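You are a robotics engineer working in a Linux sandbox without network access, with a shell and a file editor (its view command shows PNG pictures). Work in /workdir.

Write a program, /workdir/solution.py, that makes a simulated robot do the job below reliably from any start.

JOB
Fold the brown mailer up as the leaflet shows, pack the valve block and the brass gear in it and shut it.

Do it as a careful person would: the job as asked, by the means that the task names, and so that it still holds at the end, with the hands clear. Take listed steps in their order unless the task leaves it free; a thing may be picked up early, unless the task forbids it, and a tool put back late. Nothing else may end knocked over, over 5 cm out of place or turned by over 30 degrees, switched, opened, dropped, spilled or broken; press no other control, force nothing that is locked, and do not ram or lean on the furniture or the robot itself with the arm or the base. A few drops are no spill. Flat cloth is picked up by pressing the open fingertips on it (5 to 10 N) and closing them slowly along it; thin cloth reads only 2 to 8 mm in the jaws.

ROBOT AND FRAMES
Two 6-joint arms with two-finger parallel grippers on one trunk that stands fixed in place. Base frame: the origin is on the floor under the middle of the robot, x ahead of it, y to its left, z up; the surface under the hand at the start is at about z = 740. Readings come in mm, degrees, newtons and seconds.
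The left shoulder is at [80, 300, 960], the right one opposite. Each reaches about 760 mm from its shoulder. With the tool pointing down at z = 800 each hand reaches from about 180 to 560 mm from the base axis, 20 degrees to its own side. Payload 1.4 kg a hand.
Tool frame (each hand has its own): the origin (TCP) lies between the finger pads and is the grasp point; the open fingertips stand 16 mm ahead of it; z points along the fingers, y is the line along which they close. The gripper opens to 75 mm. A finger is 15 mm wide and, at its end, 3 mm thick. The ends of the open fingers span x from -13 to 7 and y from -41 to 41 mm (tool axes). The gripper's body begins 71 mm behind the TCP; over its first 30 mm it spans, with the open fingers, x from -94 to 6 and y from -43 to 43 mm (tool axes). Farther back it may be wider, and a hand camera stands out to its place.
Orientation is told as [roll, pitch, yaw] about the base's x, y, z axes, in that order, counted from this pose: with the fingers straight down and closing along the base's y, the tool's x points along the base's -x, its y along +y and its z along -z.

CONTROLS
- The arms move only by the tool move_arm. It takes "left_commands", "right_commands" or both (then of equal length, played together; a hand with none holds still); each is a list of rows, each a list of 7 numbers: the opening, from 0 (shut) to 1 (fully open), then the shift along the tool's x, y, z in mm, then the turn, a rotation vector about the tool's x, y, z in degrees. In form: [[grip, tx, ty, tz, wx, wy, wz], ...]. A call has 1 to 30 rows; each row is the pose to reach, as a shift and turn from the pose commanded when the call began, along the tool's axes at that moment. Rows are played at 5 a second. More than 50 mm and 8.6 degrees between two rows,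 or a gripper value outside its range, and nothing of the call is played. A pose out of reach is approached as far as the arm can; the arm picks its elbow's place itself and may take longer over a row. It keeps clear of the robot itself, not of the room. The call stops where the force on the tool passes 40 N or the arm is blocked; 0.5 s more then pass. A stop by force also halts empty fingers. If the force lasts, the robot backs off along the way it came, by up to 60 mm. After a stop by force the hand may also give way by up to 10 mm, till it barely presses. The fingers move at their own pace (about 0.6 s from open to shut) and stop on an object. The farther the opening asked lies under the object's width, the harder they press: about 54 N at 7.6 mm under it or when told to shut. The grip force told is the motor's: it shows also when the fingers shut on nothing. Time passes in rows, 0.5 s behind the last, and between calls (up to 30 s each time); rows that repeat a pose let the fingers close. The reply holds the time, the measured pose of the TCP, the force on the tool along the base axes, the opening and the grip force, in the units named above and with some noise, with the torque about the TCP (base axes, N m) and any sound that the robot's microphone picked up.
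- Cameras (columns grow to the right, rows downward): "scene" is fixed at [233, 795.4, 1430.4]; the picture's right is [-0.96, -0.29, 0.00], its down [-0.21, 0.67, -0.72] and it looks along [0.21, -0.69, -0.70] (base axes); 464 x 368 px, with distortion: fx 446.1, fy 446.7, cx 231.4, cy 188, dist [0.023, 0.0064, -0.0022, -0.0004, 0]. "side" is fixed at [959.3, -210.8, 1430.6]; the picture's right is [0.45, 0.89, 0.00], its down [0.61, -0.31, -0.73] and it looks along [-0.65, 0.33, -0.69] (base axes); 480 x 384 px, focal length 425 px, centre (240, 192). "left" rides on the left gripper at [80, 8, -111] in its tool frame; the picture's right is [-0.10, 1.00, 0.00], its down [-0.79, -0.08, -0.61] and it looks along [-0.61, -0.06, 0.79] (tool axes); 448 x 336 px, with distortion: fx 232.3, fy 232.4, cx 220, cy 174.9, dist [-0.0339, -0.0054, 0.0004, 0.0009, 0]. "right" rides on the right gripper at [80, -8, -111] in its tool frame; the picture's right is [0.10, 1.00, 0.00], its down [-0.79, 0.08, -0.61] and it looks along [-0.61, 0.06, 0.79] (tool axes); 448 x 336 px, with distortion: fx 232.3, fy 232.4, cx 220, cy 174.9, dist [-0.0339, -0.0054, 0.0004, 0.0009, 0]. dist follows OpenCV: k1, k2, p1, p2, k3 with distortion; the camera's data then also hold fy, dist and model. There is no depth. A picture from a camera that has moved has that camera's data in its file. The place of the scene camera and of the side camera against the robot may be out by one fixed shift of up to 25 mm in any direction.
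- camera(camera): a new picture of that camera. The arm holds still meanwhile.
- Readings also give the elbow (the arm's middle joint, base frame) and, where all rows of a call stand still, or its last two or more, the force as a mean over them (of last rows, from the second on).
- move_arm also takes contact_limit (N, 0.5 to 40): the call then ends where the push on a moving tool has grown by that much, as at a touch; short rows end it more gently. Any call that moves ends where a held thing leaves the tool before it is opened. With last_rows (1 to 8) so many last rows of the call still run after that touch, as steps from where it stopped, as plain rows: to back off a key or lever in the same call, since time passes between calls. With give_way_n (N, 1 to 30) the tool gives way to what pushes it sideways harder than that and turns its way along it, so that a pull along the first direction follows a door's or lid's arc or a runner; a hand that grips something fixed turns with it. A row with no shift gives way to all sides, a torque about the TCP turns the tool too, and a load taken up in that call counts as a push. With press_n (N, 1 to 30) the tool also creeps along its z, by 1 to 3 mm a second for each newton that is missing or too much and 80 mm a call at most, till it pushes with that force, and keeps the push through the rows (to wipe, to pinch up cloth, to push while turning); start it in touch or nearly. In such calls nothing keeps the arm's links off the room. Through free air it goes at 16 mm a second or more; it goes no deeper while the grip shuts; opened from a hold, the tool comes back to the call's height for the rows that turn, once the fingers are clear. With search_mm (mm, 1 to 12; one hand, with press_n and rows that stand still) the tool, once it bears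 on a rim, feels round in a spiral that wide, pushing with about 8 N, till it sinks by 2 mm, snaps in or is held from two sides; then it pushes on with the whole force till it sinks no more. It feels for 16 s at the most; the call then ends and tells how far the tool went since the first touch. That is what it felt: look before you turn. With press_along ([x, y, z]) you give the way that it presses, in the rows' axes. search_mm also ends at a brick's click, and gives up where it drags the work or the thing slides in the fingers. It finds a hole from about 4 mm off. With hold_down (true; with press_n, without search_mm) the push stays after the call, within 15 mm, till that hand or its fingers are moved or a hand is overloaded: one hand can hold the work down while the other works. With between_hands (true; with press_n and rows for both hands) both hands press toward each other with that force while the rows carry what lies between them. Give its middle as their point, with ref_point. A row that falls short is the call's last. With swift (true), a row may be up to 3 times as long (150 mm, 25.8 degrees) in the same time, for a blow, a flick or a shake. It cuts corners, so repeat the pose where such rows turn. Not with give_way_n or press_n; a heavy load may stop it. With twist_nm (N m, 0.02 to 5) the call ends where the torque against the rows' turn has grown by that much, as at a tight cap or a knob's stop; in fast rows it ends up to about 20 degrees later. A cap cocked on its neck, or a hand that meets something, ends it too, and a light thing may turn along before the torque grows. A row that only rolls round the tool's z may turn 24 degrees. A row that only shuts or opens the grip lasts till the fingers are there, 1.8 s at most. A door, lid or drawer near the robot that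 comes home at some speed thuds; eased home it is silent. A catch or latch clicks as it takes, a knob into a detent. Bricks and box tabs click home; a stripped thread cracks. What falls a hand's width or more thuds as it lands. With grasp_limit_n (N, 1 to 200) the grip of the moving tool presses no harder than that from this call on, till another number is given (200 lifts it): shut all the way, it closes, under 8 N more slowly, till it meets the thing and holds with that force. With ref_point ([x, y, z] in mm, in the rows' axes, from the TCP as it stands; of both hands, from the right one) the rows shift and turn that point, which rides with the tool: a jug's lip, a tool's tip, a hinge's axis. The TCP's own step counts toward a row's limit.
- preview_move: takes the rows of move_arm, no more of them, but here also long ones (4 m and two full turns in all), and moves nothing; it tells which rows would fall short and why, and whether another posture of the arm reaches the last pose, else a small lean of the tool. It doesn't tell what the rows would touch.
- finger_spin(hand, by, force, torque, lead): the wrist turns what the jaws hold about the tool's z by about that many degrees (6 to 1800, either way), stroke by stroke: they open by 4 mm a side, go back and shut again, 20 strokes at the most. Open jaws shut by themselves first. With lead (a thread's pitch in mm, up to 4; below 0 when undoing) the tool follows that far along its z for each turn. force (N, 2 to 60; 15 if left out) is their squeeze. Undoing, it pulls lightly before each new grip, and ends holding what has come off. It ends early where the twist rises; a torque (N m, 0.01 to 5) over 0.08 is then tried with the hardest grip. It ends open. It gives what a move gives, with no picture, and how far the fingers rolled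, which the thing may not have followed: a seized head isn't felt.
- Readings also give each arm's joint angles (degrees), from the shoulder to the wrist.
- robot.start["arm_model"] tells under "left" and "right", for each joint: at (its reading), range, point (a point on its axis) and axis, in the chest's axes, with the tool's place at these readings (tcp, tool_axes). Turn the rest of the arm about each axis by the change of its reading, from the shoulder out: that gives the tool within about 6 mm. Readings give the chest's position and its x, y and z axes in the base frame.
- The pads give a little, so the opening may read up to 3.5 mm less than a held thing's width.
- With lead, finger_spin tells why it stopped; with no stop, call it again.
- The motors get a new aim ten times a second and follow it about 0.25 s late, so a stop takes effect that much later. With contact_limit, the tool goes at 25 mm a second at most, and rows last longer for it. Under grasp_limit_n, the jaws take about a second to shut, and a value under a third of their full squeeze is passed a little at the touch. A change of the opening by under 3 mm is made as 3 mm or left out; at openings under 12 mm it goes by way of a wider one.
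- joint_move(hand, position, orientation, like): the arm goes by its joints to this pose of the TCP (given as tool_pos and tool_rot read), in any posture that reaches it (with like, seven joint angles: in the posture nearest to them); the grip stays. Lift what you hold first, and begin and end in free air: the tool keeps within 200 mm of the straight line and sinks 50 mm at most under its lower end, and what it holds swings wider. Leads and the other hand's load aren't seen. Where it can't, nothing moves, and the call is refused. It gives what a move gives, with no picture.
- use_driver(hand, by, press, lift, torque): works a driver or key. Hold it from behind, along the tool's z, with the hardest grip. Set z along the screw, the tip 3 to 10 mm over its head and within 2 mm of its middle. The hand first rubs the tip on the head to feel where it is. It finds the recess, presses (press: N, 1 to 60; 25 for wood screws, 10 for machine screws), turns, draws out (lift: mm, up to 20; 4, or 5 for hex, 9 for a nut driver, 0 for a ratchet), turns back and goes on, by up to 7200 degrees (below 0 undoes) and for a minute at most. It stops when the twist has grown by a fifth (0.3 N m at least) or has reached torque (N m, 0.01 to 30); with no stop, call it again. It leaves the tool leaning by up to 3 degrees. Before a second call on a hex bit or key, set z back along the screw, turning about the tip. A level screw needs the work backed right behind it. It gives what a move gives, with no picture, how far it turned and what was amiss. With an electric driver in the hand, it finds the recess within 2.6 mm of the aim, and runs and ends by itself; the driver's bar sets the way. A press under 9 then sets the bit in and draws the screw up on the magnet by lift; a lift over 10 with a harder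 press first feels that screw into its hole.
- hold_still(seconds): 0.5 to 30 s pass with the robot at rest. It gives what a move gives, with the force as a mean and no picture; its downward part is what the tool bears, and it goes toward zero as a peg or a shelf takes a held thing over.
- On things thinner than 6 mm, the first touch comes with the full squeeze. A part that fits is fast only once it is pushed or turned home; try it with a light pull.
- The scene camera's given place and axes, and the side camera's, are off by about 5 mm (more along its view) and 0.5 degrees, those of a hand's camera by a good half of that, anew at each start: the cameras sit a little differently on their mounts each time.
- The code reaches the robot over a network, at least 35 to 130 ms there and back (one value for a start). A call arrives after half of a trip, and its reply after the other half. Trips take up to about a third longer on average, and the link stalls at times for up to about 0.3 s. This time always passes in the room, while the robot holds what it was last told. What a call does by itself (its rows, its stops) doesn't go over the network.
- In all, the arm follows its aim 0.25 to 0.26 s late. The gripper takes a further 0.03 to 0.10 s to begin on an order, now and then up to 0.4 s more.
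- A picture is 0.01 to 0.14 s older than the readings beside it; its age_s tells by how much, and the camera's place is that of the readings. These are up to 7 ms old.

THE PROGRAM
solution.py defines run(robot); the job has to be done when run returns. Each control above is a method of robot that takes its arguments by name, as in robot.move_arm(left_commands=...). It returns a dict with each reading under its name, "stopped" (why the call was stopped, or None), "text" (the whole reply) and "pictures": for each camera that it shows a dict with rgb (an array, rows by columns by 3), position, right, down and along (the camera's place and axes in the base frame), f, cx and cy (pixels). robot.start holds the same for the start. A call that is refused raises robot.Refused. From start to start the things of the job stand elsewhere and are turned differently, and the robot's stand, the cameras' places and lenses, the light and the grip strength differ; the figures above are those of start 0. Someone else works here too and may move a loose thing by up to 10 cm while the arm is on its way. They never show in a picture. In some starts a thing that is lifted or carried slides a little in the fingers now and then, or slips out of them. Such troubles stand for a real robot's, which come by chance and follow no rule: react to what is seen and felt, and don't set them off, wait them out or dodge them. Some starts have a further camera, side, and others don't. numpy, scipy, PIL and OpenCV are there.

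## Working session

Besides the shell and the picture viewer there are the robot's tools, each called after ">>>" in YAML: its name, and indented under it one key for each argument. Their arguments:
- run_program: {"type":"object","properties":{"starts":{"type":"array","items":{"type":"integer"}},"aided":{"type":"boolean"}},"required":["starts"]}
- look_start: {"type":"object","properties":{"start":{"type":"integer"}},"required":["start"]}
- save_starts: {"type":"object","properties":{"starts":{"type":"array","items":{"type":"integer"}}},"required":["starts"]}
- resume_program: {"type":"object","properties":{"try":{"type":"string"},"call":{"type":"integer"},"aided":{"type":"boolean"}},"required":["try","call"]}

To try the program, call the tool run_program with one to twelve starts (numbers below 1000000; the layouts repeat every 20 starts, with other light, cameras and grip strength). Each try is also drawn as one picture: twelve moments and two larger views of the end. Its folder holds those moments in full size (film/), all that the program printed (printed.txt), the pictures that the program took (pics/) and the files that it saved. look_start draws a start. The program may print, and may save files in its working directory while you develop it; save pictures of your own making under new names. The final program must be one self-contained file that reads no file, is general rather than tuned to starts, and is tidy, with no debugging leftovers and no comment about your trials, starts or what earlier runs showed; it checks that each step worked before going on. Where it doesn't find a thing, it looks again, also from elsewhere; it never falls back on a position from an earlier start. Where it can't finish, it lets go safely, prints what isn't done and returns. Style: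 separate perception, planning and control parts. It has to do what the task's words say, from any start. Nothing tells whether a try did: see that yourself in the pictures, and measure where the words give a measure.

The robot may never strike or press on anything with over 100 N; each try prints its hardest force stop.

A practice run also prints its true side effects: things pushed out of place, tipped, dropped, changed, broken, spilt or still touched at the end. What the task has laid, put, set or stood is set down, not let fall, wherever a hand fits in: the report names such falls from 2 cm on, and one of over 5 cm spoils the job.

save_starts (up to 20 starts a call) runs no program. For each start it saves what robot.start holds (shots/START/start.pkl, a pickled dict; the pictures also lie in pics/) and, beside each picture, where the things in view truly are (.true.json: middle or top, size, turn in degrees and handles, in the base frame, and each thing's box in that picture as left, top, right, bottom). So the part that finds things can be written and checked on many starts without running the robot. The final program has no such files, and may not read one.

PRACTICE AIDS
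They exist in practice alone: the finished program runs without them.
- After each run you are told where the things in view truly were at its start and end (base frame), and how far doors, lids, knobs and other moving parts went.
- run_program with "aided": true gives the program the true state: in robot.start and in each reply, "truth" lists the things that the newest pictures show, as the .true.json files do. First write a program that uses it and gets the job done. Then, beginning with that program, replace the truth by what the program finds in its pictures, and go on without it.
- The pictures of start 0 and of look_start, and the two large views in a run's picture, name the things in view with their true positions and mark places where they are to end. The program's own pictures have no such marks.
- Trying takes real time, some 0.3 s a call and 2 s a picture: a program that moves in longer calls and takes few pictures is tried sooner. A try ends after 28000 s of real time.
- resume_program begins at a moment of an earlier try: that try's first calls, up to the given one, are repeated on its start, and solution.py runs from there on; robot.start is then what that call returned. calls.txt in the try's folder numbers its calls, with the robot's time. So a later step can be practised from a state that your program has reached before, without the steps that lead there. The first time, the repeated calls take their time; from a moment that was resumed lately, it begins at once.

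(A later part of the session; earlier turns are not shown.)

```bash
cd /workdir && cat src/a_geometry.py src/b_models.py src/c_perception.py
```

```text
"""Fold a roll-end mailer, pack a valve block and a brass gear in it and shut it."""
from typing import NamedTuple

import cv2
import numpy as np
from scipy.optimize import least_squares
from scipy.spatial.transform import Rotation

# ======================================================================
# Geometry: poses are 4 x 4 matrices; lengths are in mm, angles in degrees
# ======================================================================

HANDS = ("left", "right")
SIDE = {"left": 1, "right": -1}
OTHER = {"left": "right", "right": "left"}
X, Y, Z = np.eye(3)
POINTING_DOWN = np.diag([-1.0, 1.0, -1.0])


def cos(a):
    return np.cos(np.radians(a))


def sin(a):
    return np.sin(np.radians(a))


def unit(v):
    v = np.asarray(v, float)
    return v / np.maximum(np.linalg.norm(v, axis=-1, keepdims=True), 1e-9)


def turn(axis, angle):
    """Rotation matrix about a unit axis."""
    x, y, z = axis
    k = np.array([[0, -z, y], [z, 0, -x], [-y, x, 0]])
    return np.eye(3) + sin(angle) * k + (1 - cos(angle)) * k @ k


def from_rotvec(v):
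    angle = np.linalg.norm(v)
    return turn(np.asarray(v) / angle, angle) if angle > 1e-9 else np.eye(3)


def to_rotvec(rot):
    return Rotation.from_matrix(rot).as_rotvec(degrees=True)


def from_rpy(roll, pitch, yaw):
    return turn(Z, yaw) @ turn(Y, pitch) @ turn(X, roll) @ POINTING_DOWN


def to_rpy(rot):
    return Rotation.from_matrix(rot @ POINTING_DOWN).as_euler("xyz", degrees=True)


def pose(position=(0, 0, 0), rot=None):
    m = np.eye(4)
    m[:3, 3] = position
    if rot is not None:
        m[:3, :3] = rot
    return m


def pose_about(point, rot):
    """The motion that turns by rot about a point."""
    return pose(point - rot @ point, rot)


def small_motion(x):
    """A pose from a shift and a rotation vector."""
    return pose(x[:3], from_rotvec(x[3:]))


def motion_vector(m):
    return np.r_[m[:3, 3], to_rotvec(m[:3, :3])]


def on_table(x, y, yaw, height):
    return pose((x, y, height), turn(Z, yaw))


def between(a, b, share):
    """The pose that lies a share of the way from a to b."""
    spin = to_rotvec(a[:3, :3].T @ b[:3, :3])
    return pose(a[:3, 3] + share * (b[:3, 3] - a[:3, 3]), a[:3, :3] @ from_rotvec(share * spin))


def inverse(m):
    return pose(-m[:3, :3].T @ m[:3, 3], m[:3, :3].T)


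def apply(m, points):
    return np.asarray(points, float) @ m[:3, :3].T + m[:3, 3]


def nearest_rotation(m):
    u, _, vt = np.linalg.svd(m)
    return u @ vt


def yaw_of(m):
    return np.degrees(np.arctan2(m[1, 0], m[0, 0]))


def wrap(angle, period=360.0):
    return (angle + period / 2) % period - period / 2


# ======================================================================
# Models of the mailer and of the robot
# ======================================================================
# The mailer's frame lies in the middle of its floor panel, on the table:
# u (x) points to the lid, v (y) to the left, z up.

TABLE = 740.0
CARD = 3.0
HALF_DEPTH, HALF_WIDTH = 56.5, 98.2
WALL = 62.7
EAR_HINGE, EAR = 95.0, 52.0
LID, HALF_LID, TUCK = 109.8, 86.7, 58.0
WALL_TOP, INNER_WALL = 6.7, 60.0
SIDE_REACH = HALF_WIDTH + WALL + 0.5 + WALL_TOP + INNER_WALL


def _mirrored(half):
    return half + [(u, -v) for u, v in reversed(half)]


def _blank():
    """name -> (parent, point on the crease, crease axis, outline in the flat blank)"""
    d, top = HALF_DEPTH, HALF_DEPTH + WALL
    notch = [(-top, 10), (-top + 7, 7), (-top + 10, 0.1)]
    panels = {
        "floor": (None, None, None, _mirrored([(-d, HALF_WIDTH), (d, HALF_WIDTH)])),
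        "front": ("floor", (-d, 0), Y, _mirrored(notch[::-1] + [(-top, 95), (-d, 95)])),
        "back": ("floor", (d, 0), -Y, _mirrored([(d, 95), (top, 95)])),
        "lid": ("back", (top, 0), -Y, _mirrored([(top, HALF_LID), (229, HALF_LID)])),
        "tuck": ("lid", (229, 0), -Y, _mirrored([(229, 82), (269, 82), (277, 79), (283, 73), (286, 64)])),
    }
    ear = [(59.5, 95), (59.5, 147), (102, 147), (116.5, 123), (117.5, 95)]
    wing = [(121, HALF_LID), (124, 100), (135, 116), (149, 129), (169, 141), (204, 141), (222, HALF_LID)]
    outer = [(-57.5, HALF_WIDTH), (-57.5, 161.4), (57.5, 161.4), (57.5, HALF_WIDTH)]
    rim = [(-54.5, 161.4), (-54.5, 168.1), (54.5, 168.1), (54.5, 161.4)]
    edge = [(52, 228), (40.5, 228), (38, 231), (22, 231), (19.5, 228)]
    inner = [(-54.5, 168.1), (54.5, 168.1)] + edge + [(-u, v) for u, v in reversed(edge)]
    for hand, s in SIDE.items():
        for name, parent, hinge, outline in (
                ("front ear", "front", EAR_HINGE, [(-u, v) for u, v in ear]),
                ("back ear", "back", EAR_HINGE, ear),
                ("wing", "lid", HALF_LID, wing),
                ("outer", "floor", HALF_WIDTH, outer),
                ("rim", f"{hand} outer", 161.4, rim),
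                ("inner", f"{hand} rim", 168.1, inner)):
            panels[f"{hand} {name}"] = (parent, (0, s * hinge), s * X, [(u, s * v) for u, v in outline])
    return panels


PANELS = _blank()
CREASES = [name for name in PANELS if name != "floor"]
OUTLINES = {name: np.array([(u, v, CARD / 2) for u, v in p[3]]) for name, p in PANELS.items()}


class Mailer:
    """Where the mailer lies and how far each crease is folded."""

    def __init__(self, frame, angles=None):
        self.frame = frame
        self.angles = dict.fromkeys(CREASES, 0.0)
        self.angles.update(angles or {})

    def folded(self, angles):
        return Mailer(self.frame, {**self.angles, **angles})

    def panel_poses(self):
        """name -> motion that takes the flat blank's points of that panel to the base frame"""
        poses = {"floor": self.frame}
        for name in CREASES:
            parent, point, axis, _ = PANELS[name]
            poses[name] = poses[parent] @ pose_about(np.array([*point, CARD / 2]), turn(axis, self.angles[name]))
        return poses


class ArmModel:
    """Forward and inverse kinematics of one arm."""

    JOINTS = [0, 1, 3, 4, 5, 6]
    STIFFNESS = np.array([200, 190, 200, 14.5, 14.5, 6.5])  # N m / rad, motors and links together
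    DRAG = np.array([0.6, 1.6, 1.3, 0.22, 0.22, 0.08])  # N m of friction
    FRICTION = np.array([0.05, 0.22, 0.16, 0.6, 0.65, 0.55])  # degrees by which a moving joint trails

    def __init__(self, model, chest):
        self.at, self.range, points, axes = (np.array(model[k], float)[self.JOINTS]
                                             for k in ("at", "range", "point", "axis"))
        self.points, self.axes = points + chest, unit(axes)
        self.tool = pose(np.add(model["tcp"], chest), nearest_rotation(np.array(model["tool_axes"]).T))

    def chain(self, joints):
        """The tool's pose and each joint's point and axis."""
        m, points, axes = np.eye(4), [], []
        for point, axis, angle in zip(self.points, self.axes, joints - self.at):
            points.append(apply(m, point))
            axes.append(m[:3, :3] @ axis)
            m = m @ pose_about(point, turn(axis, angle))
        return m @ self.tool, np.array(points), np.array(axes)

    def deflection(self, joints, point, force):
        """By how much the joints must be told to go further, so that a point pushes with a force."""
        _, points, axes = self.chain(joints)
        return np.degrees(np.cross(axes, (point - points) / 1000) @ force / self.STIFFNESS)

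    def links(self, joints):
        """Convex pieces that hold the arm's links and its camera."""
        tool, points, _ = self.chain(joints)
        stick = [apply(tool, _cuboid((-20, 100), (-22, 22), (-140, -105)))]
        ball = 42 * np.vstack([np.eye(3), -np.eye(3), _cuboid(*[(-0.65, 0.65)] * 3)])
        return stick + [np.vstack([a + ball, b + ball]) for a, b in zip(points[1:], points[2:])]

    def solve(self, goal, joints=None):
        """Joint angles for a tool pose, and by how much they miss it."""
        joints = self.at.copy() if joints is None else np.array(joints, float)
        for _ in range(40):
            tool, points, axes = self.chain(joints)
            error = np.r_[goal[:3, 3] - tool[:3, 3], 200 * np.radians(to_rotvec(goal[:3, :3] @ tool[:3, :3].T))]
            if np.linalg.norm(error) < 0.05:
                break
            jac = np.vstack([np.cross(axes, tool[:3, 3] - points).T, 200 * axes.T])
            step = np.degrees(np.linalg.solve(jac.T @ jac + 25 * np.eye(6), jac.T @ error))
            joints = np.clip(joints + step * min(1.0, 25 / np.abs(step).max()), *self.range.T)
        return joints, np.linalg.norm(error)


class Calibration:
    """How an arm and its camera truly stand against what the motors read."""

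    SPREAD = np.array([0.6, 0.5, 0.6, 0.8, 1.1, 1.0, 2.0, 2.0, 2.0, 0.3, 0.3, 0.3])
    SAG = np.array([0, 0, 0.004, 0.005, 0.002, 0])
    WEIGHT_AT = np.array([-30.0, 0, -110])

    def __init__(self, model, errors=np.zeros(12)):
        """errors: six joint offsets, then the camera's shift and turn on its mount"""
        self.model, self.errors = model, errors

    def offsets(self, joints):
        """True joint angles less those read."""
        tool, points, axes = self.model.chain(joints)
        return self.errors[:6] + self.SAG * (np.cross(apply(tool, self.WEIGHT_AT) - points, -Z) * axes).sum(1)

    def correction(self, joints):
        """The motion from the tool's pose as read to its true pose."""
        return self.model.chain(joints + self.offsets(joints))[0] @ inverse(self.model.chain(joints)[0])

    def camera(self, joints, reported):
        return self.correction(joints) @ reported @ small_motion(self.errors[6:])


def _cuboid(x, y, z):
    return np.array([(a, b, c) for a in x for b in y for c in z], float)


# Sections through a finger: z in the tool's frame, x of its sloping back, thickness.
FINGER = [(16, -5, 3), (-10, -26, 6), (-37, -50, 17), (-58, -90, 28), (-71, -90, 29)]
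TIP = np.array([0.5, 0.0, 16.0])
PALM = np.array([6.0, 0.0, -58.7])
OPENING = 75.0
CAMERA_AT, CAMERA_ALONG = np.array([80.0, 0, -111]), np.array([-0.61, 0, 0.79])


def hand_parts(width):
    """Convex pieces of a hand in its tool frame."""
    parts = []
    for s in (1, -1):
        sections = [_cuboid((back, 6), (s * width / 2, s * (width / 2 + thick)), (z,)) for z, back, thick in FINGER]
        parts += [np.vstack(pair) for pair in zip(sections, sections[1:])]
    return parts + [_cuboid((-90, 6), (-30, 30), (-71, -61)), _cuboid((-94, 6), (-45, 45), (-101, -71)),
                    _cuboid((-73, -13), (-30, 30), (-200, -101))]


# ======================================================================
# Perception
# ======================================================================


class View:
    """A picture, where its camera stood, and which of its pixels the robot hides."""

    def __init__(self, picture, hand=None, joints=None):
        self.hand, self.joints = hand, joints
        self.rgb = picture["rgb"]
        axes = np.c_[picture["right"], picture["down"], picture["along"]]
        self.reported = self.pose = pose(picture["position"], nearest_rotation(axes))
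        self.focal = np.array([picture["f"], picture.get("fy", picture["f"])])
        self.centre = np.array([picture["cx"], picture["cy"]])
        self.dist = np.array(picture.get("dist", np.zeros(5)), float)
        logs = np.log(self.rgb.astype(np.float32) + 10)
        self.warmth = logs[..., 0] - (logs[..., 1] + logs[..., 2]) / 2
        self.light = logs.mean(2)
        self.hidden = np.zeros(self.light.shape, np.uint8)

    def project(self, points, at=None):
        """Pixels and depths of points of the base frame."""
        local = apply(inverse(self.pose if at is None else at), points)
        depth = local[..., 2]
        x, y = np.moveaxis(local[..., :2] / np.maximum(depth, 1.0)[..., None], -1, 0)
        k1, k2, p1, p2, k3 = self.dist
        r = np.minimum(x * x + y * y, 2.5)
        gain = 1 + r * (k1 + r * (k2 + r * k3))
        bent = np.stack([x * gain + 2 * p1 * x * y + p2 * (r + 2 * x * x),
                         y * gain + 2 * p2 * x * y + p1 * (r + 2 * y * y)], -1)
        return bent * self.focal + self.centre, depth

    def hide(self, parts, margin):
        """Marks the pixels that these convex bodies cover."""
        covered = np.zeros_like(self.hidden)
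        for part in parts:
            pixels, depth = self.project(part)
            if (depth > 5).sum() >= 3:
                hull = cv2.convexHull(np.clip(pixels[depth > 5], -3000, 3000).astype(np.int32))
                cv2.fillConvexPoly(covered, hull, 1)
        self.hidden |= cv2.dilate(covered, np.ones((2 * margin + 1,) * 2, np.uint8))

    def sample(self, image, pixels):
        """Values of an image at pixels, and whether these can be seen."""
        maps = np.clip(pixels, -99, 9999).astype(np.float32).reshape(-1, pixels.shape[-2], 2)
        values = cv2.remap(image, maps, None, cv2.INTER_LINEAR, borderMode=cv2.BORDER_REPLICATE)
        seen = cv2.remap(self.hidden, maps, None, cv2.INTER_NEAREST, borderValue=1) == 0
        return values.reshape(pixels.shape[:-1] + image.shape[2:]), seen.reshape(pixels.shape[:-1])


def _edge_samples(step=4.0):
    """Points along the panels' borders: panel, point and outward direction in the flat blank."""
    panels, points, outward = [], [], []
    for index, outline in enumerate(OUTLINES.values()):
        following = np.roll(outline, -1, 0)
        normal = np.sign(np.cross(outline, following).sum(0)[2]) * Z
        for a, b in zip(outline, following):
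            count = int(np.linalg.norm(b - a) // step)
            panels += [index] * count
            points += [a + (b - a) * (k + 0.5) / count for k in range(count)]
            outward += [np.cross(unit(b - a), normal)] * count
    return np.array(panels), np.array(points), np.array(outward)


def _within(outline, points):
    """Which points lie inside a polygon."""
    x, y = points[..., 0, None], points[..., 1, None]
    a, b = outline, np.roll(outline, -1, 0)
    crossing = a[:, 0] + (y - a[:, 1]) * (b[:, 0] - a[:, 0]) / (b[:, 1] - a[:, 1] + 1e-9)
    return (((a[:, 1] > y) != (b[:, 1] > y)) & (x < crossing)).sum(-1) % 2 == 1


EDGE_PANEL, EDGE_POINT, EDGE_OUTWARD = _edge_samples()
ON_RIM_OF_BLANK = ~np.any([_within(outline, EDGE_POINT + reach * EDGE_OUTWARD)
                           for outline in OUTLINES.values() for reach in (2, 5, 8)], 0)


def find_steps(view, image, pixels, normals, reach, least):
    """How far along each normal the image drops most steeply, and where it does so clearly."""
    steps = np.arange(-reach - 3, reach + 3.01, 0.5)
    line = pixels[:, None] + steps[:, None] * normals[:, None]
    across = normals[:, None, ::-1] * (1, -1)
    profiles, seen = view.sample(image, np.array([line + k * across for k in (-1.5, 0, 1.5)]))
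    drop = cv2.filter2D(profiles.mean(0), -1, np.array([[1, 1, 1, 1, 0.7, 0, -0.7, -1, -1, -1, -1]]) / 4.7)
    usable = cv2.erode(seen[1].astype(np.uint8), np.ones((1, 11), np.uint8)) > 0
    drop[~usable | (np.abs(steps) > reach)] = 0
    best = np.clip(np.argmax(drop * np.exp(-0.35 * (steps / reach) ** 2), 1), 1, len(steps) - 2)
    before, peak, after = (drop[np.arange(len(best)), best + k] for k in (-1, 0, 1))
    offsets = steps[best] + 0.5 * np.clip(0.5 * (before - after) / (before - 2 * peak + after - 1e-9), -1, 1)
    return offsets, (peak > least) & (before > 0) & (after > 0)


class Sighting:
    """The pose of a hand's camera against the flat blank, fitted to the blank's outline."""

    def __init__(self, view, frame, place):
        """place: numbers the spots where the blank has lain"""
        self.view, self.place = view, place
        points = apply(frame, EDGE_POINT[ON_RIM_OF_BLANK])
        outward = EDGE_OUTWARD[ON_RIM_OF_BLANK] @ frame[:3, :3].T
        camera = view.pose
        for reach in (40, 30, 20, 12, 8, 5, 4, 4):
            pixels, depth = view.project(points, camera)
            along = unit(view.project(points + np.cross(Z, outward), camera)[0] - pixels)
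            normals = along[:, ::-1] * (1, -1)
            normals *= np.sign(((view.project(points + outward, camera)[0] - pixels) * normals).sum(1))[:, None]
            thickness = np.abs(((view.project(points + Z * CARD / 2, camera)[0] - pixels) * normals).sum(1))
            offsets, found = find_steps(view, view.warmth, pixels, normals, reach, 0.12)
            found &= depth > 30
            targets = pixels + normals * (offsets - thickness)[:, None]

            def misses(x):
                moved = view.project(points[found], camera @ small_motion(x))[0]
                return ((moved - targets[found]) * normals[found]).sum(1)

            for _ in range(4):
                miss = misses(np.zeros(6))
                jac = np.array([(misses(0.01 * e) - miss) / 0.01 for e in np.eye(6)]).T
                weighted = jac.T / (1 + (6 * miss / reach) ** 2)
                information = weighted @ jac + np.diag([1, 1, 1, 10, 10, 10]) * reach ** 2 / 500
                camera = camera @ small_motion(-np.linalg.solve(information, weighted @ miss))
        self.camera = inverse(frame) @ camera
        self.support = int((np.abs(miss) < 1).sum())
        self.good = self.support > 70 and self.support > 0.7 * len(miss)
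        spread = np.linalg.inv(information) + np.diag([0.5, 0.5, 0.5, 0.15, 0.15, 0.15]) ** 2
        self.weight = np.linalg.cholesky(np.linalg.inv(spread)).T


def calibrate(calibrations, frames, sightings):
    """Both arms' calibrations and the blank's frames that agree best with the sightings."""
    def unpack(x):
        fitted = {hand: Calibration(calibrations[hand].model, x[12 * k:12 * k + 12]) for k, hand in enumerate(HANDS)}
        return fitted, [on_table(*spot, TABLE) for spot in x[24:].reshape(-1, 3)]

    known = {}

    def camera(calibration, view):
        key = id(view), calibration.errors.tobytes()
        if key not in known:
            known[key] = calibration.camera(view.joints, view.reported)
        return known[key]

    def misses(x):
        fitted, spots = unpack(x)
        rows = [s.weight @ motion_vector(inverse(spots[s.place] @ s.camera) @ camera(fitted[s.view.hand], s.view))
                for s in sightings]
        return np.concatenate(rows + [x[:24] / np.tile(Calibration.SPREAD, 2), (x - start)[24:] / 100])

    start = np.concatenate([calibrations[hand].errors for hand in HANDS] + [(*f[:2, 3], yaw_of(f)) for f in frames])
    return unpack(least_squares(misses, start, loss="soft_l1", f_scale=2.5, max_nfev=10).x)
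```

```bash
cd /workdir && cat src/d_planning.py src/e_control.py
```

```text
# ======================================================================
# Planning: tool poses for the left hand in the mailer's frame; the right hand mirrors them
# ======================================================================

MIRROR = np.diag([1.0, -1.0, 1.0, 1.0])


def attitude(lean, swing=0.0, spin=0.0):
    """The hand leans outward by lean, that lean is swung toward the robot, and the hand spins about its fingers."""
    return turn(Z, swing) @ turn(X, -lean) @ from_rpy(0, 0, spin)


class Way(NamedTuple):
    """A way point: the tool's pose, the opening, and the force with which a point of the tool pushes."""
    pose: np.ndarray
    opening: float
    force: np.ndarray = np.zeros(3)
    point: np.ndarray = TIP

    def shifted(self, shift):
        return self._replace(pose=pose(shift) @ self.pose)

    def pushing(self, force):
        return self._replace(force=np.array(force, float))

    def toward(self, other, share):
        rot = between(self.pose, other.pose, share)[:3, :3]
        opening, force, point, place = (a + share * (b - a) for a, b in zip(
            (*self[1:], apply(self.pose, self.point)), (*other[1:], apply(other.pose, other.point))))
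        return Way(pose(place - rot @ point, rot), opening, force, point)


def fingertip_at(place, rot, opening=0.0, finger=1):
    """The way point that puts the inner edge of one fingertip at a place."""
    point = TIP + finger * opening / 2 * Y
    return Way(pose(np.array(place, float) - rot @ point, rot), opening, point=point)


def placed(hand, frame, path):
    """A path planned for the left hand, for this hand in the base frame."""
    flip = np.eye(4) if hand == "left" else MIRROR
    return [Way(frame @ flip @ way.pose @ flip, way.opening, (frame @ flip)[:3, :3] @ way.force, apply(flip, way.point))
            for way in path]


def unplaced(hand, frame, way):
    """The reverse of placed, for one way point."""
    flip = np.eye(4) if hand == "left" else MIRROR
    return placed(hand, flip @ inverse(frame) @ flip, [way])[0]


def withdrawn(way, distance):
    """A way point drawn back along the fingers."""
    return way.shifted(-distance * way.pose[:3, 2])


def looking_at(target, distance, rot):
    """The tool pose that aims the hand's camera at a point."""
    return pose(target - rot @ (CAMERA_AT + distance * CAMERA_ALONG), rot)


CREASE_MOMENT = 1.95  # N mm for each mm of a crease's length
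ABOVE_TABLE = 2.0


def finger_attitude(heading, tilt, lean):
    """The fingers close along a heading; the hand leans along it, and tilts across it to its camera's side."""
    return turn(Z, heading) @ turn(X, -lean) @ turn(Y, -tilt) @ from_rpy(0, 0, 0)


class Flap(NamedTuple):
    """A flap that lies flat and is lifted by its edge with the inner face of one open finger."""
    hinge: np.ndarray
    outward: np.ndarray
    length: float
    moment: float
    thrust: float
    rot: np.ndarray
    finger: int

    def way(self, reach, height, push=(0, 0), across=0.0, rot=None, opening=OPENING):
        place = self.hinge + reach * self.outward + height * Z + across * Y
        way = fingertip_at(place, self.rot if rot is None else rot, opening, self.finger)
        return way.pushing(push[0] * self.outward + push[1] * Z)

    def catching(self):
        """Down beside the edge and against it; the finger stays on the table till it bears on the edge."""
        beside, thrust = self.length + 6, min(self.thrust, 9)
        return [self.way(beside, 10), self.way(beside, ABOVE_TABLE, (0, -4)),
                self.way(self.length, ABOVE_TABLE, (-thrust, -5)), self.way(self.length, ABOVE_TABLE, (-thrust, -3)),
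                self.way(self.length, ABOVE_TABLE, (-thrust, -1)), self.way(self.length, ABOVE_TABLE, (-thrust, 0)),
                self.way(self.length, ABOVE_TABLE + 1, (-self.thrust, 0))]

    def on_edge(self, angle, share=1.0):
        """The fingertip bears on the edge, along the flap; friction carries the flap."""
        along, across = share * self.thrust, share * min(1, angle / 13) * self.moment / self.length
        push = -along * cos(angle) - across * sin(angle), across * cos(angle) - along * sin(angle)
        return self.way(self.length * cos(angle), ABOVE_TABLE + self.length * sin(angle), push)

    def on_pad(self, angle, **more):
        """The edge of the raised flap lies against the finger's pad."""
        across = self.moment / self.length
        along = np.interp(angle, (25, 60), (1.2, 0)) * across
        push = -along * cos(angle) - across * sin(angle), across * cos(angle) - along * sin(angle)
        return self.way(self.length * cos(angle) + CARD / 2 * sin(angle), self.length * sin(angle) - 16, push, **more)

    def on_face(self, angle, lever, moment, **more):
        force = moment / lever
        return self.way(lever * cos(angle) + CARD / 2 * sin(angle), CARD / 2 * (1 - cos(angle)) + lever * sin(angle),
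                        (-force * sin(angle), force * cos(angle)), **more)


WALL_MOMENT = CREASE_MOMENT * 2 * EAR_HINGE
FRONT = Flap(np.array([-HALF_DEPTH, 24, 0]), -X, WALL, WALL_MOMENT, 10, finger_attitude(-90, 15, -5), -1)
BACK_EAR = Flap(np.array([83, EAR_HINGE, 0]), Y, EAR, CREASE_MOMENT * 58, 8, finger_attitude(0, 12, 6), 1)
SIDE_WALL = Flap(np.array([0, HALF_WIDTH, 0]), Y, 129.8, CREASE_MOMENT * 115, 5, finger_attitude(0, 25, 5), 1)


def holding(u, v, tilt=35.0, back=8.0):
    """Shut fingertips on the card; the hand is narrow along u."""
    return fingertip_at((u, v, CARD + 5 * sin(tilt) + 3 * sin(back)), finger_attitude(-90, tilt, -back))


HOLDING_IN_LINE = holding(36, -8, 35, -20)
HOLDING_ASIDE = fingertip_at((0, 42, CARD + 2.5), finger_attitude(0, 18, 14))
HOLDING_OUTSIDE = fingertip_at((15, 151, CARD + 2.5), finger_attitude(0, 10, 26))
REST = Way(pose((-60, 300, 200), finger_attitude(-45, 10, 0)), OPENING)


def lift_path(flap, angle):
    """From the caught edge up to an angle."""
    return [flap.on_edge(a) for a in np.linspace(0, angle, int(angle // 6) + 1)[1:]]


def sprung_back(angle):
    """Where a crease comes to rest after it was folded to an angle."""
    return 0.57 * (angle - 12)


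def release_path(flap, angle):
    """Back down to where the flap rests, and off its edge."""
    rest = sprung_back(angle)
    back = [flap.on_edge(a, share) for a, share in zip(np.linspace(angle, rest, 4), (0.7, 0.5, 0.3, 0))]
    return back + [back[-1].shifted(10 * flap.outward + 3 * Z)]


def wall_moment(angle):
    """What it takes to hold a wall at an angle; near the floor its ears press on the side walls."""
    return np.interp(angle, (0, 13, 133, 146), (0, 1, 1, 2.5)) * WALL_MOMENT


def sweep(way_at, start, end, step=8):
    return [way_at(a) for a in np.linspace(start, end, int(abs(end - start) // step) + 2)]


def slack(path):
    return [way.pushing((0, 0, 0)) for way in path]


def behind_back_wall(angle, lever, v, gap):
    """A place outside the back wall, or the lid that goes on from it, and the push that holds the wall there."""
    bend = min(angle, 13) * max(0, 1 - WALL / lever)
    outward = np.array([sin(angle + bend), 0, -cos(angle + bend)])
    top = np.array([HALF_DEPTH + WALL * cos(angle), v, CARD / 2 + WALL * sin(angle)])
    place = top + (lever - WALL) * np.cross(outward, Y) + (CARD / 2 + gap) * outward
    return place, -outward * wall_moment(angle) / lever


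def ear_root_path():
    """One open finger slides in under the raised ear, wedges it up and lifts the back wall by the ear's root."""
    flat, steep, thrust = attitude(62, 10), attitude(38, 5), np.array([0, -6, 0])
    path = [fingertip_at((u, v, z), flat, OPENING) for u, v, z in ((95, 165, 50), (97, 152, 9), (104, 112, 5))]
    path += [fingertip_at((106, v, 3), rot, OPENING).pushing(thrust * k) for v, rot, k in ((103, flat, 0.5), (98, steep, 1))]
    for angle in (0, 6, 13, 22, 32, 42, 52):
        place, push = behind_back_wall(angle, 49.5, 98, -3)
        path.append(fingertip_at(place, turn(Y, -0.8 * angle) @ steep, OPENING).pushing(push + thrust))
    return path


def at_back_wall(angle):
    """Shut fingers carry the lid's far end over, and move down to the wall for the last of the way."""
    share = np.interp(angle, (80, 115), (0, 1))
    rot = between(pose(rot=attitude(72, 10)), pose(rot=finger_attitude(-90, 42, 5)), share)[:3, :3]
    place, push = behind_back_wall(angle, np.interp(angle, (95, 115, 138), (176, 125, 66)), 84 - 20 * share, 7 - 3.5 * share)
    point = TIP - 24 * (1 - share) * Z
    return Way(pose(place - rot @ point, rot), 0.0, push, point)


def at_front_wall(angle):
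    """The near finger pushes the wall over; the wall's top passes between the fingers."""
    rot = finger_attitude(-90, np.interp(angle, (40, 80), (15, 35)), -np.interp(angle, (100, 150), (5, 10)))
    more = dict(rot=rot, across=np.interp(angle, (70, 130), (0, 22)), opening=np.interp(angle, (45, 100), (OPENING, 24)))
    return FRONT.on_pad(angle, **more) if angle < 85 else FRONT.on_face(angle, np.interp(angle, (110, 140), (45, 50)), 0.7 * WALL_MOMENT, **more)


def nudging_front_wall(angle):
    return FRONT.on_face(angle, 50, 0.3 * WALL_MOMENT, rot=finger_attitude(-90, 38, -25), across=36, opening=0).shifted(-3 * X)


def ear_pose(wall, wall_angle, angle):
    return Mailer(np.eye(4), {wall: wall_angle, f"left {wall} ear": angle}).panel_poses()[f"left {wall} ear"]


def at_ear(wall, wall_angle, angle):
    """Shut fingers on the outer face of the left ear of the front or back wall."""
    panel, lever = ear_pose(wall, wall_angle, angle), 40
    if wall == "front":
        u, gap = -HALF_DEPTH - np.interp(angle, (60, 120), (12, 20)), 5.5
        rot = finger_attitude(-90, np.interp(angle, (60, 130), (42, 38)), np.interp(angle, (0, 150), (-8, 8)))
    else:
        u, gap = HALF_DEPTH + np.interp(angle, (20, 90), (36, 25)), 4
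        rot = finger_attitude(0, np.interp(angle, (20, 100), (12, 32)), np.interp(angle, (10, 90, 150), (62, 30, 25)))
    place = apply(panel, (u, EAR_HINGE + lever, -gap))
    return fingertip_at(place, rot).pushing(panel[:3, 2] * CREASE_MOMENT * 58 / lever)


def on_back_ear(wall_angle, opening=0.0):
    """The fingers take the back wall's ear by its faces and turn with the wall."""
    place = apply(ear_pose("back", wall_angle, 90), (HALF_DEPTH + 33, EAR_HINGE + 37, CARD / 2))
    return fingertip_at(place, finger_attitude(0, wall_angle - 45, 0), opening, 0)


def at_side(angle):
    """Up to 90 degrees the side rises as one; from there to 270 the inner wall rolls over, ending between the fingers."""
    bend = max(angle - 90, 0)
    angles = {"left outer": min(angle, 90), "left rim": min(bend, 90), "left inner": max(bend - 90, 0)}
    panel = Mailer(np.eye(4), angles).panel_poses()["left inner"]
    lever = np.interp(angle, (40, 90), (45, 34))
    rot = finger_attitude(0, np.interp(angle, (10, 70, 150), (12, 30, 38)), np.interp(angle, (10, 90, 180, 250), (62, 22, 18, 0)))
    place = apply(panel, (0, 168.1 + lever, -np.interp(angle, (90, 180, 230), (5, 3, 0))))
    across = (HALF_WIDTH + CARD / 2 - place[1]) / rot[1, 1]
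    opening = np.interp(angle, (90, 130), (0, 60)) if angle < 180 else min(60, across + 2)
    force = CREASE_MOMENT * 112 / (lever + np.interp(angle, (90, 105), (70, 3))) * panel[:3, 2]
    if angle > 180:
        force[1] = -np.interp(angle, (180, 240), (0, 2))
    return fingertip_at(place, rot, opening, -1).pushing(force)


def on_rim(opening, height=0.0, force=0.0):
    """The fingers straddle the double wall, and the palm lies over its top."""
    rot = finger_attitude(0, 43, 0)
    return Way(pose(np.array([-30, 94.5, 68 + height]) - rot @ PALM, rot), opening, -force * Z, PALM)


def at_foot_of_side(opening, lean=0.0):
    """The fingertips straddle the double wall just over the floor."""
    return fingertip_at((0, 100.5 - max(opening, 12) / 2 + 3 * (opening > 0), 9.5), finger_attitude(0, 28, lean), opening, 0)
# ======================================================================
# Control
# ======================================================================


class Trouble(Exception):
    """A step did not go as planned."""


class Hand:
    """One arm: what it last read and what it was last told."""

    def __init__(self, name, start):
        self.name = name
        self.model = ArmModel(start["arm_model"][name], np.array(start["chest position"]))
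        self.calibration = Calibration(self.model)
        self.read(start)
        self.halt(min(self.width, OPENING))

    def read(self, reply):
        self.reading = pose(reply[f"{self.name}_tool_pos"], from_rpy(*reply[f"{self.name}_tool_rot"]))
        self.joints = np.array(reply[f"{self.name}_joint angles"])[ArmModel.JOINTS]
        self.width = reply[f"{self.name}_gripper_width"]
        self.squeeze = reply[f"{self.name}_gripper_force"]
        self.force = np.array(reply[f"{self.name}_ft_force"])
        self.torque = np.array(reply[f"{self.name}_ft_torque"])

    def push(self, point):
        """The force with which a point of the tool pushes; the joints with least friction count most."""
        tool, points, axes = self.model.chain(self.joints)
        borne = np.cross(axes, (tool[:3, 3] - points) / 1000) @ self.force + axes @ self.torque
        levers = np.cross(axes, (apply(tool, point) - points) / 1000)
        return -np.linalg.lstsq(levers / ArmModel.DRAG[:, None], borne / ArmModel.DRAG, rcond=None)[0]

    @property
    def pose(self):
        """Where the tool truly is."""
        return self.calibration.correction(self.joints) @ self.reading

    def halt(self, opening):
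        """The command now stands where the tool is."""
        self.command, self.aim = self.reading, Way(self.pose, opening)
        self.aimed_joints, self.heading = self.joints + self.calibration.offsets(self.joints), np.zeros(6)

    def command_for(self, way, slow=True):
        """The pose to command next: it makes up for calibration, friction and the force wanted."""
        joints = self.model.solve(way.pose, self.aimed_joints)[0]
        self.heading = np.clip(self.heading + (joints - self.aimed_joints) / 0.4, -1, 1) * slow
        lead = (self.model.FRICTION * self.heading - self.calibration.offsets(joints)
                + self.model.deflection(joints, apply(way.pose, way.point), way.force))
        self.aim, self.aimed_joints = way, joints
        return self.model.chain(joints + lead)[0] @ inverse(self.model.chain(joints)[0]) @ way.pose


class Body:
    """Moves the hands through true poses and takes pictures."""

    def __init__(self, robot):
        self.robot = robot
        self.hands = {name: Hand(name, robot.start) for name in HANDS}
        self.cameras = set(robot.start["pictures"])
        self.heard = []

    def __getitem__(self, name):
        return self.hands[name]

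    def _take_in(self, reply):
        for hand in self.hands.values():
            hand.read(reply)
        self.heard += [str(value) for key, value in reply.items() if key == "heard" and value]

    def _rows(self, paths, step, spin):
        """Paths of equal length, cut in step into way points of one row each."""
        rows = [{name: self[name].aim for name in paths}]
        for ways in zip(*paths.values()):
            last, count = rows[-1], 1
            for name, way in zip(paths, ways):
                change = motion_vector(inverse(last[name].pose) @ way.pose)
                count = max(count, np.linalg.norm(change[:3]) / step, np.linalg.norm(change[3:]) / spin,
                            np.linalg.norm(way.force - last[name].force) / 4)
            count = int(np.ceil(count))
            rows += [{name: last[name].toward(way, k / count) for name, way in zip(paths, ways)}
                     for k in range(1, count + 1)]
        return rows[1:]

    def _send(self, order, names, **arguments):
        try:
            reply = order(**arguments)
            self._take_in(reply)
            reasons = [reply["stopped"]] + [f"{key}: {value}" for key, value in reply.items() if "out of reach" in key]
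        except self.robot.Refused as refusal:
            reasons = [str(refusal)]
        for reason in filter(None, reasons):
            for name in names:
                self[name].halt(self[name].aim.opening)
            raise Trouble(f"a move did not get through ({reason})")

    def follow(self, paths, step=10.0, spin=5.0, **options):
        """Plays a path for each hand named; step and spin limit the mm and degrees of a row."""
        rows = self._rows(paths, step, spin)
        for first in range(0, len(rows), 30):
            arguments = {}
            for name in paths:
                hand, origin = self[name], inverse(self[name].command)
                arguments[f"{name}_commands"] = table = []
                for row in rows[first:first + 30]:
                    hand.command = hand.command_for(row[name])
                    grip = float(np.clip(row[name].opening / OPENING, 0, 1))
                    table.append([grip] + motion_vector(origin @ hand.command).tolist())
            self._send(self.robot.move_arm, paths, **arguments, **options)

    def move(self, name, *path, **options):
        self.follow({name: path}, **options)

    def grip(self, name, opening, **options):
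        self.move(name, *[self[name].aim._replace(opening=opening)] * 3, **options)

    def jump(self, name, way):
        """Through free air, by the joints; the opening stays."""
        hand = self[name]
        hand.command = hand.command_for(way._replace(opening=hand.aim.opening), slow=False)
        self._send(self.robot.joint_move, [name], hand=name, position=hand.command[:3, 3].tolist(),
                   orientation=to_rpy(hand.command[:3, :3]).tolist())

    def wait(self, seconds=0.5):
        self._take_in(self.robot.hold_still(seconds=seconds))

    def look(self, camera):
        picture = self.robot.camera(camera=camera)["pictures"][camera]
        if camera in HANDS:
            view = View(picture, camera, self[camera].joints)
            view.pose = self[camera].calibration.camera(view.joints, view.reported)
        else:
            view = View(picture)
        for name, hand in self.hands.items():
            parts = [apply(hand.pose, part) for part in hand_parts(hand.width)]
            view.hide(parts[:-1] if name == camera else parts + hand.model.links(hand.joints), 7)
        return view
```

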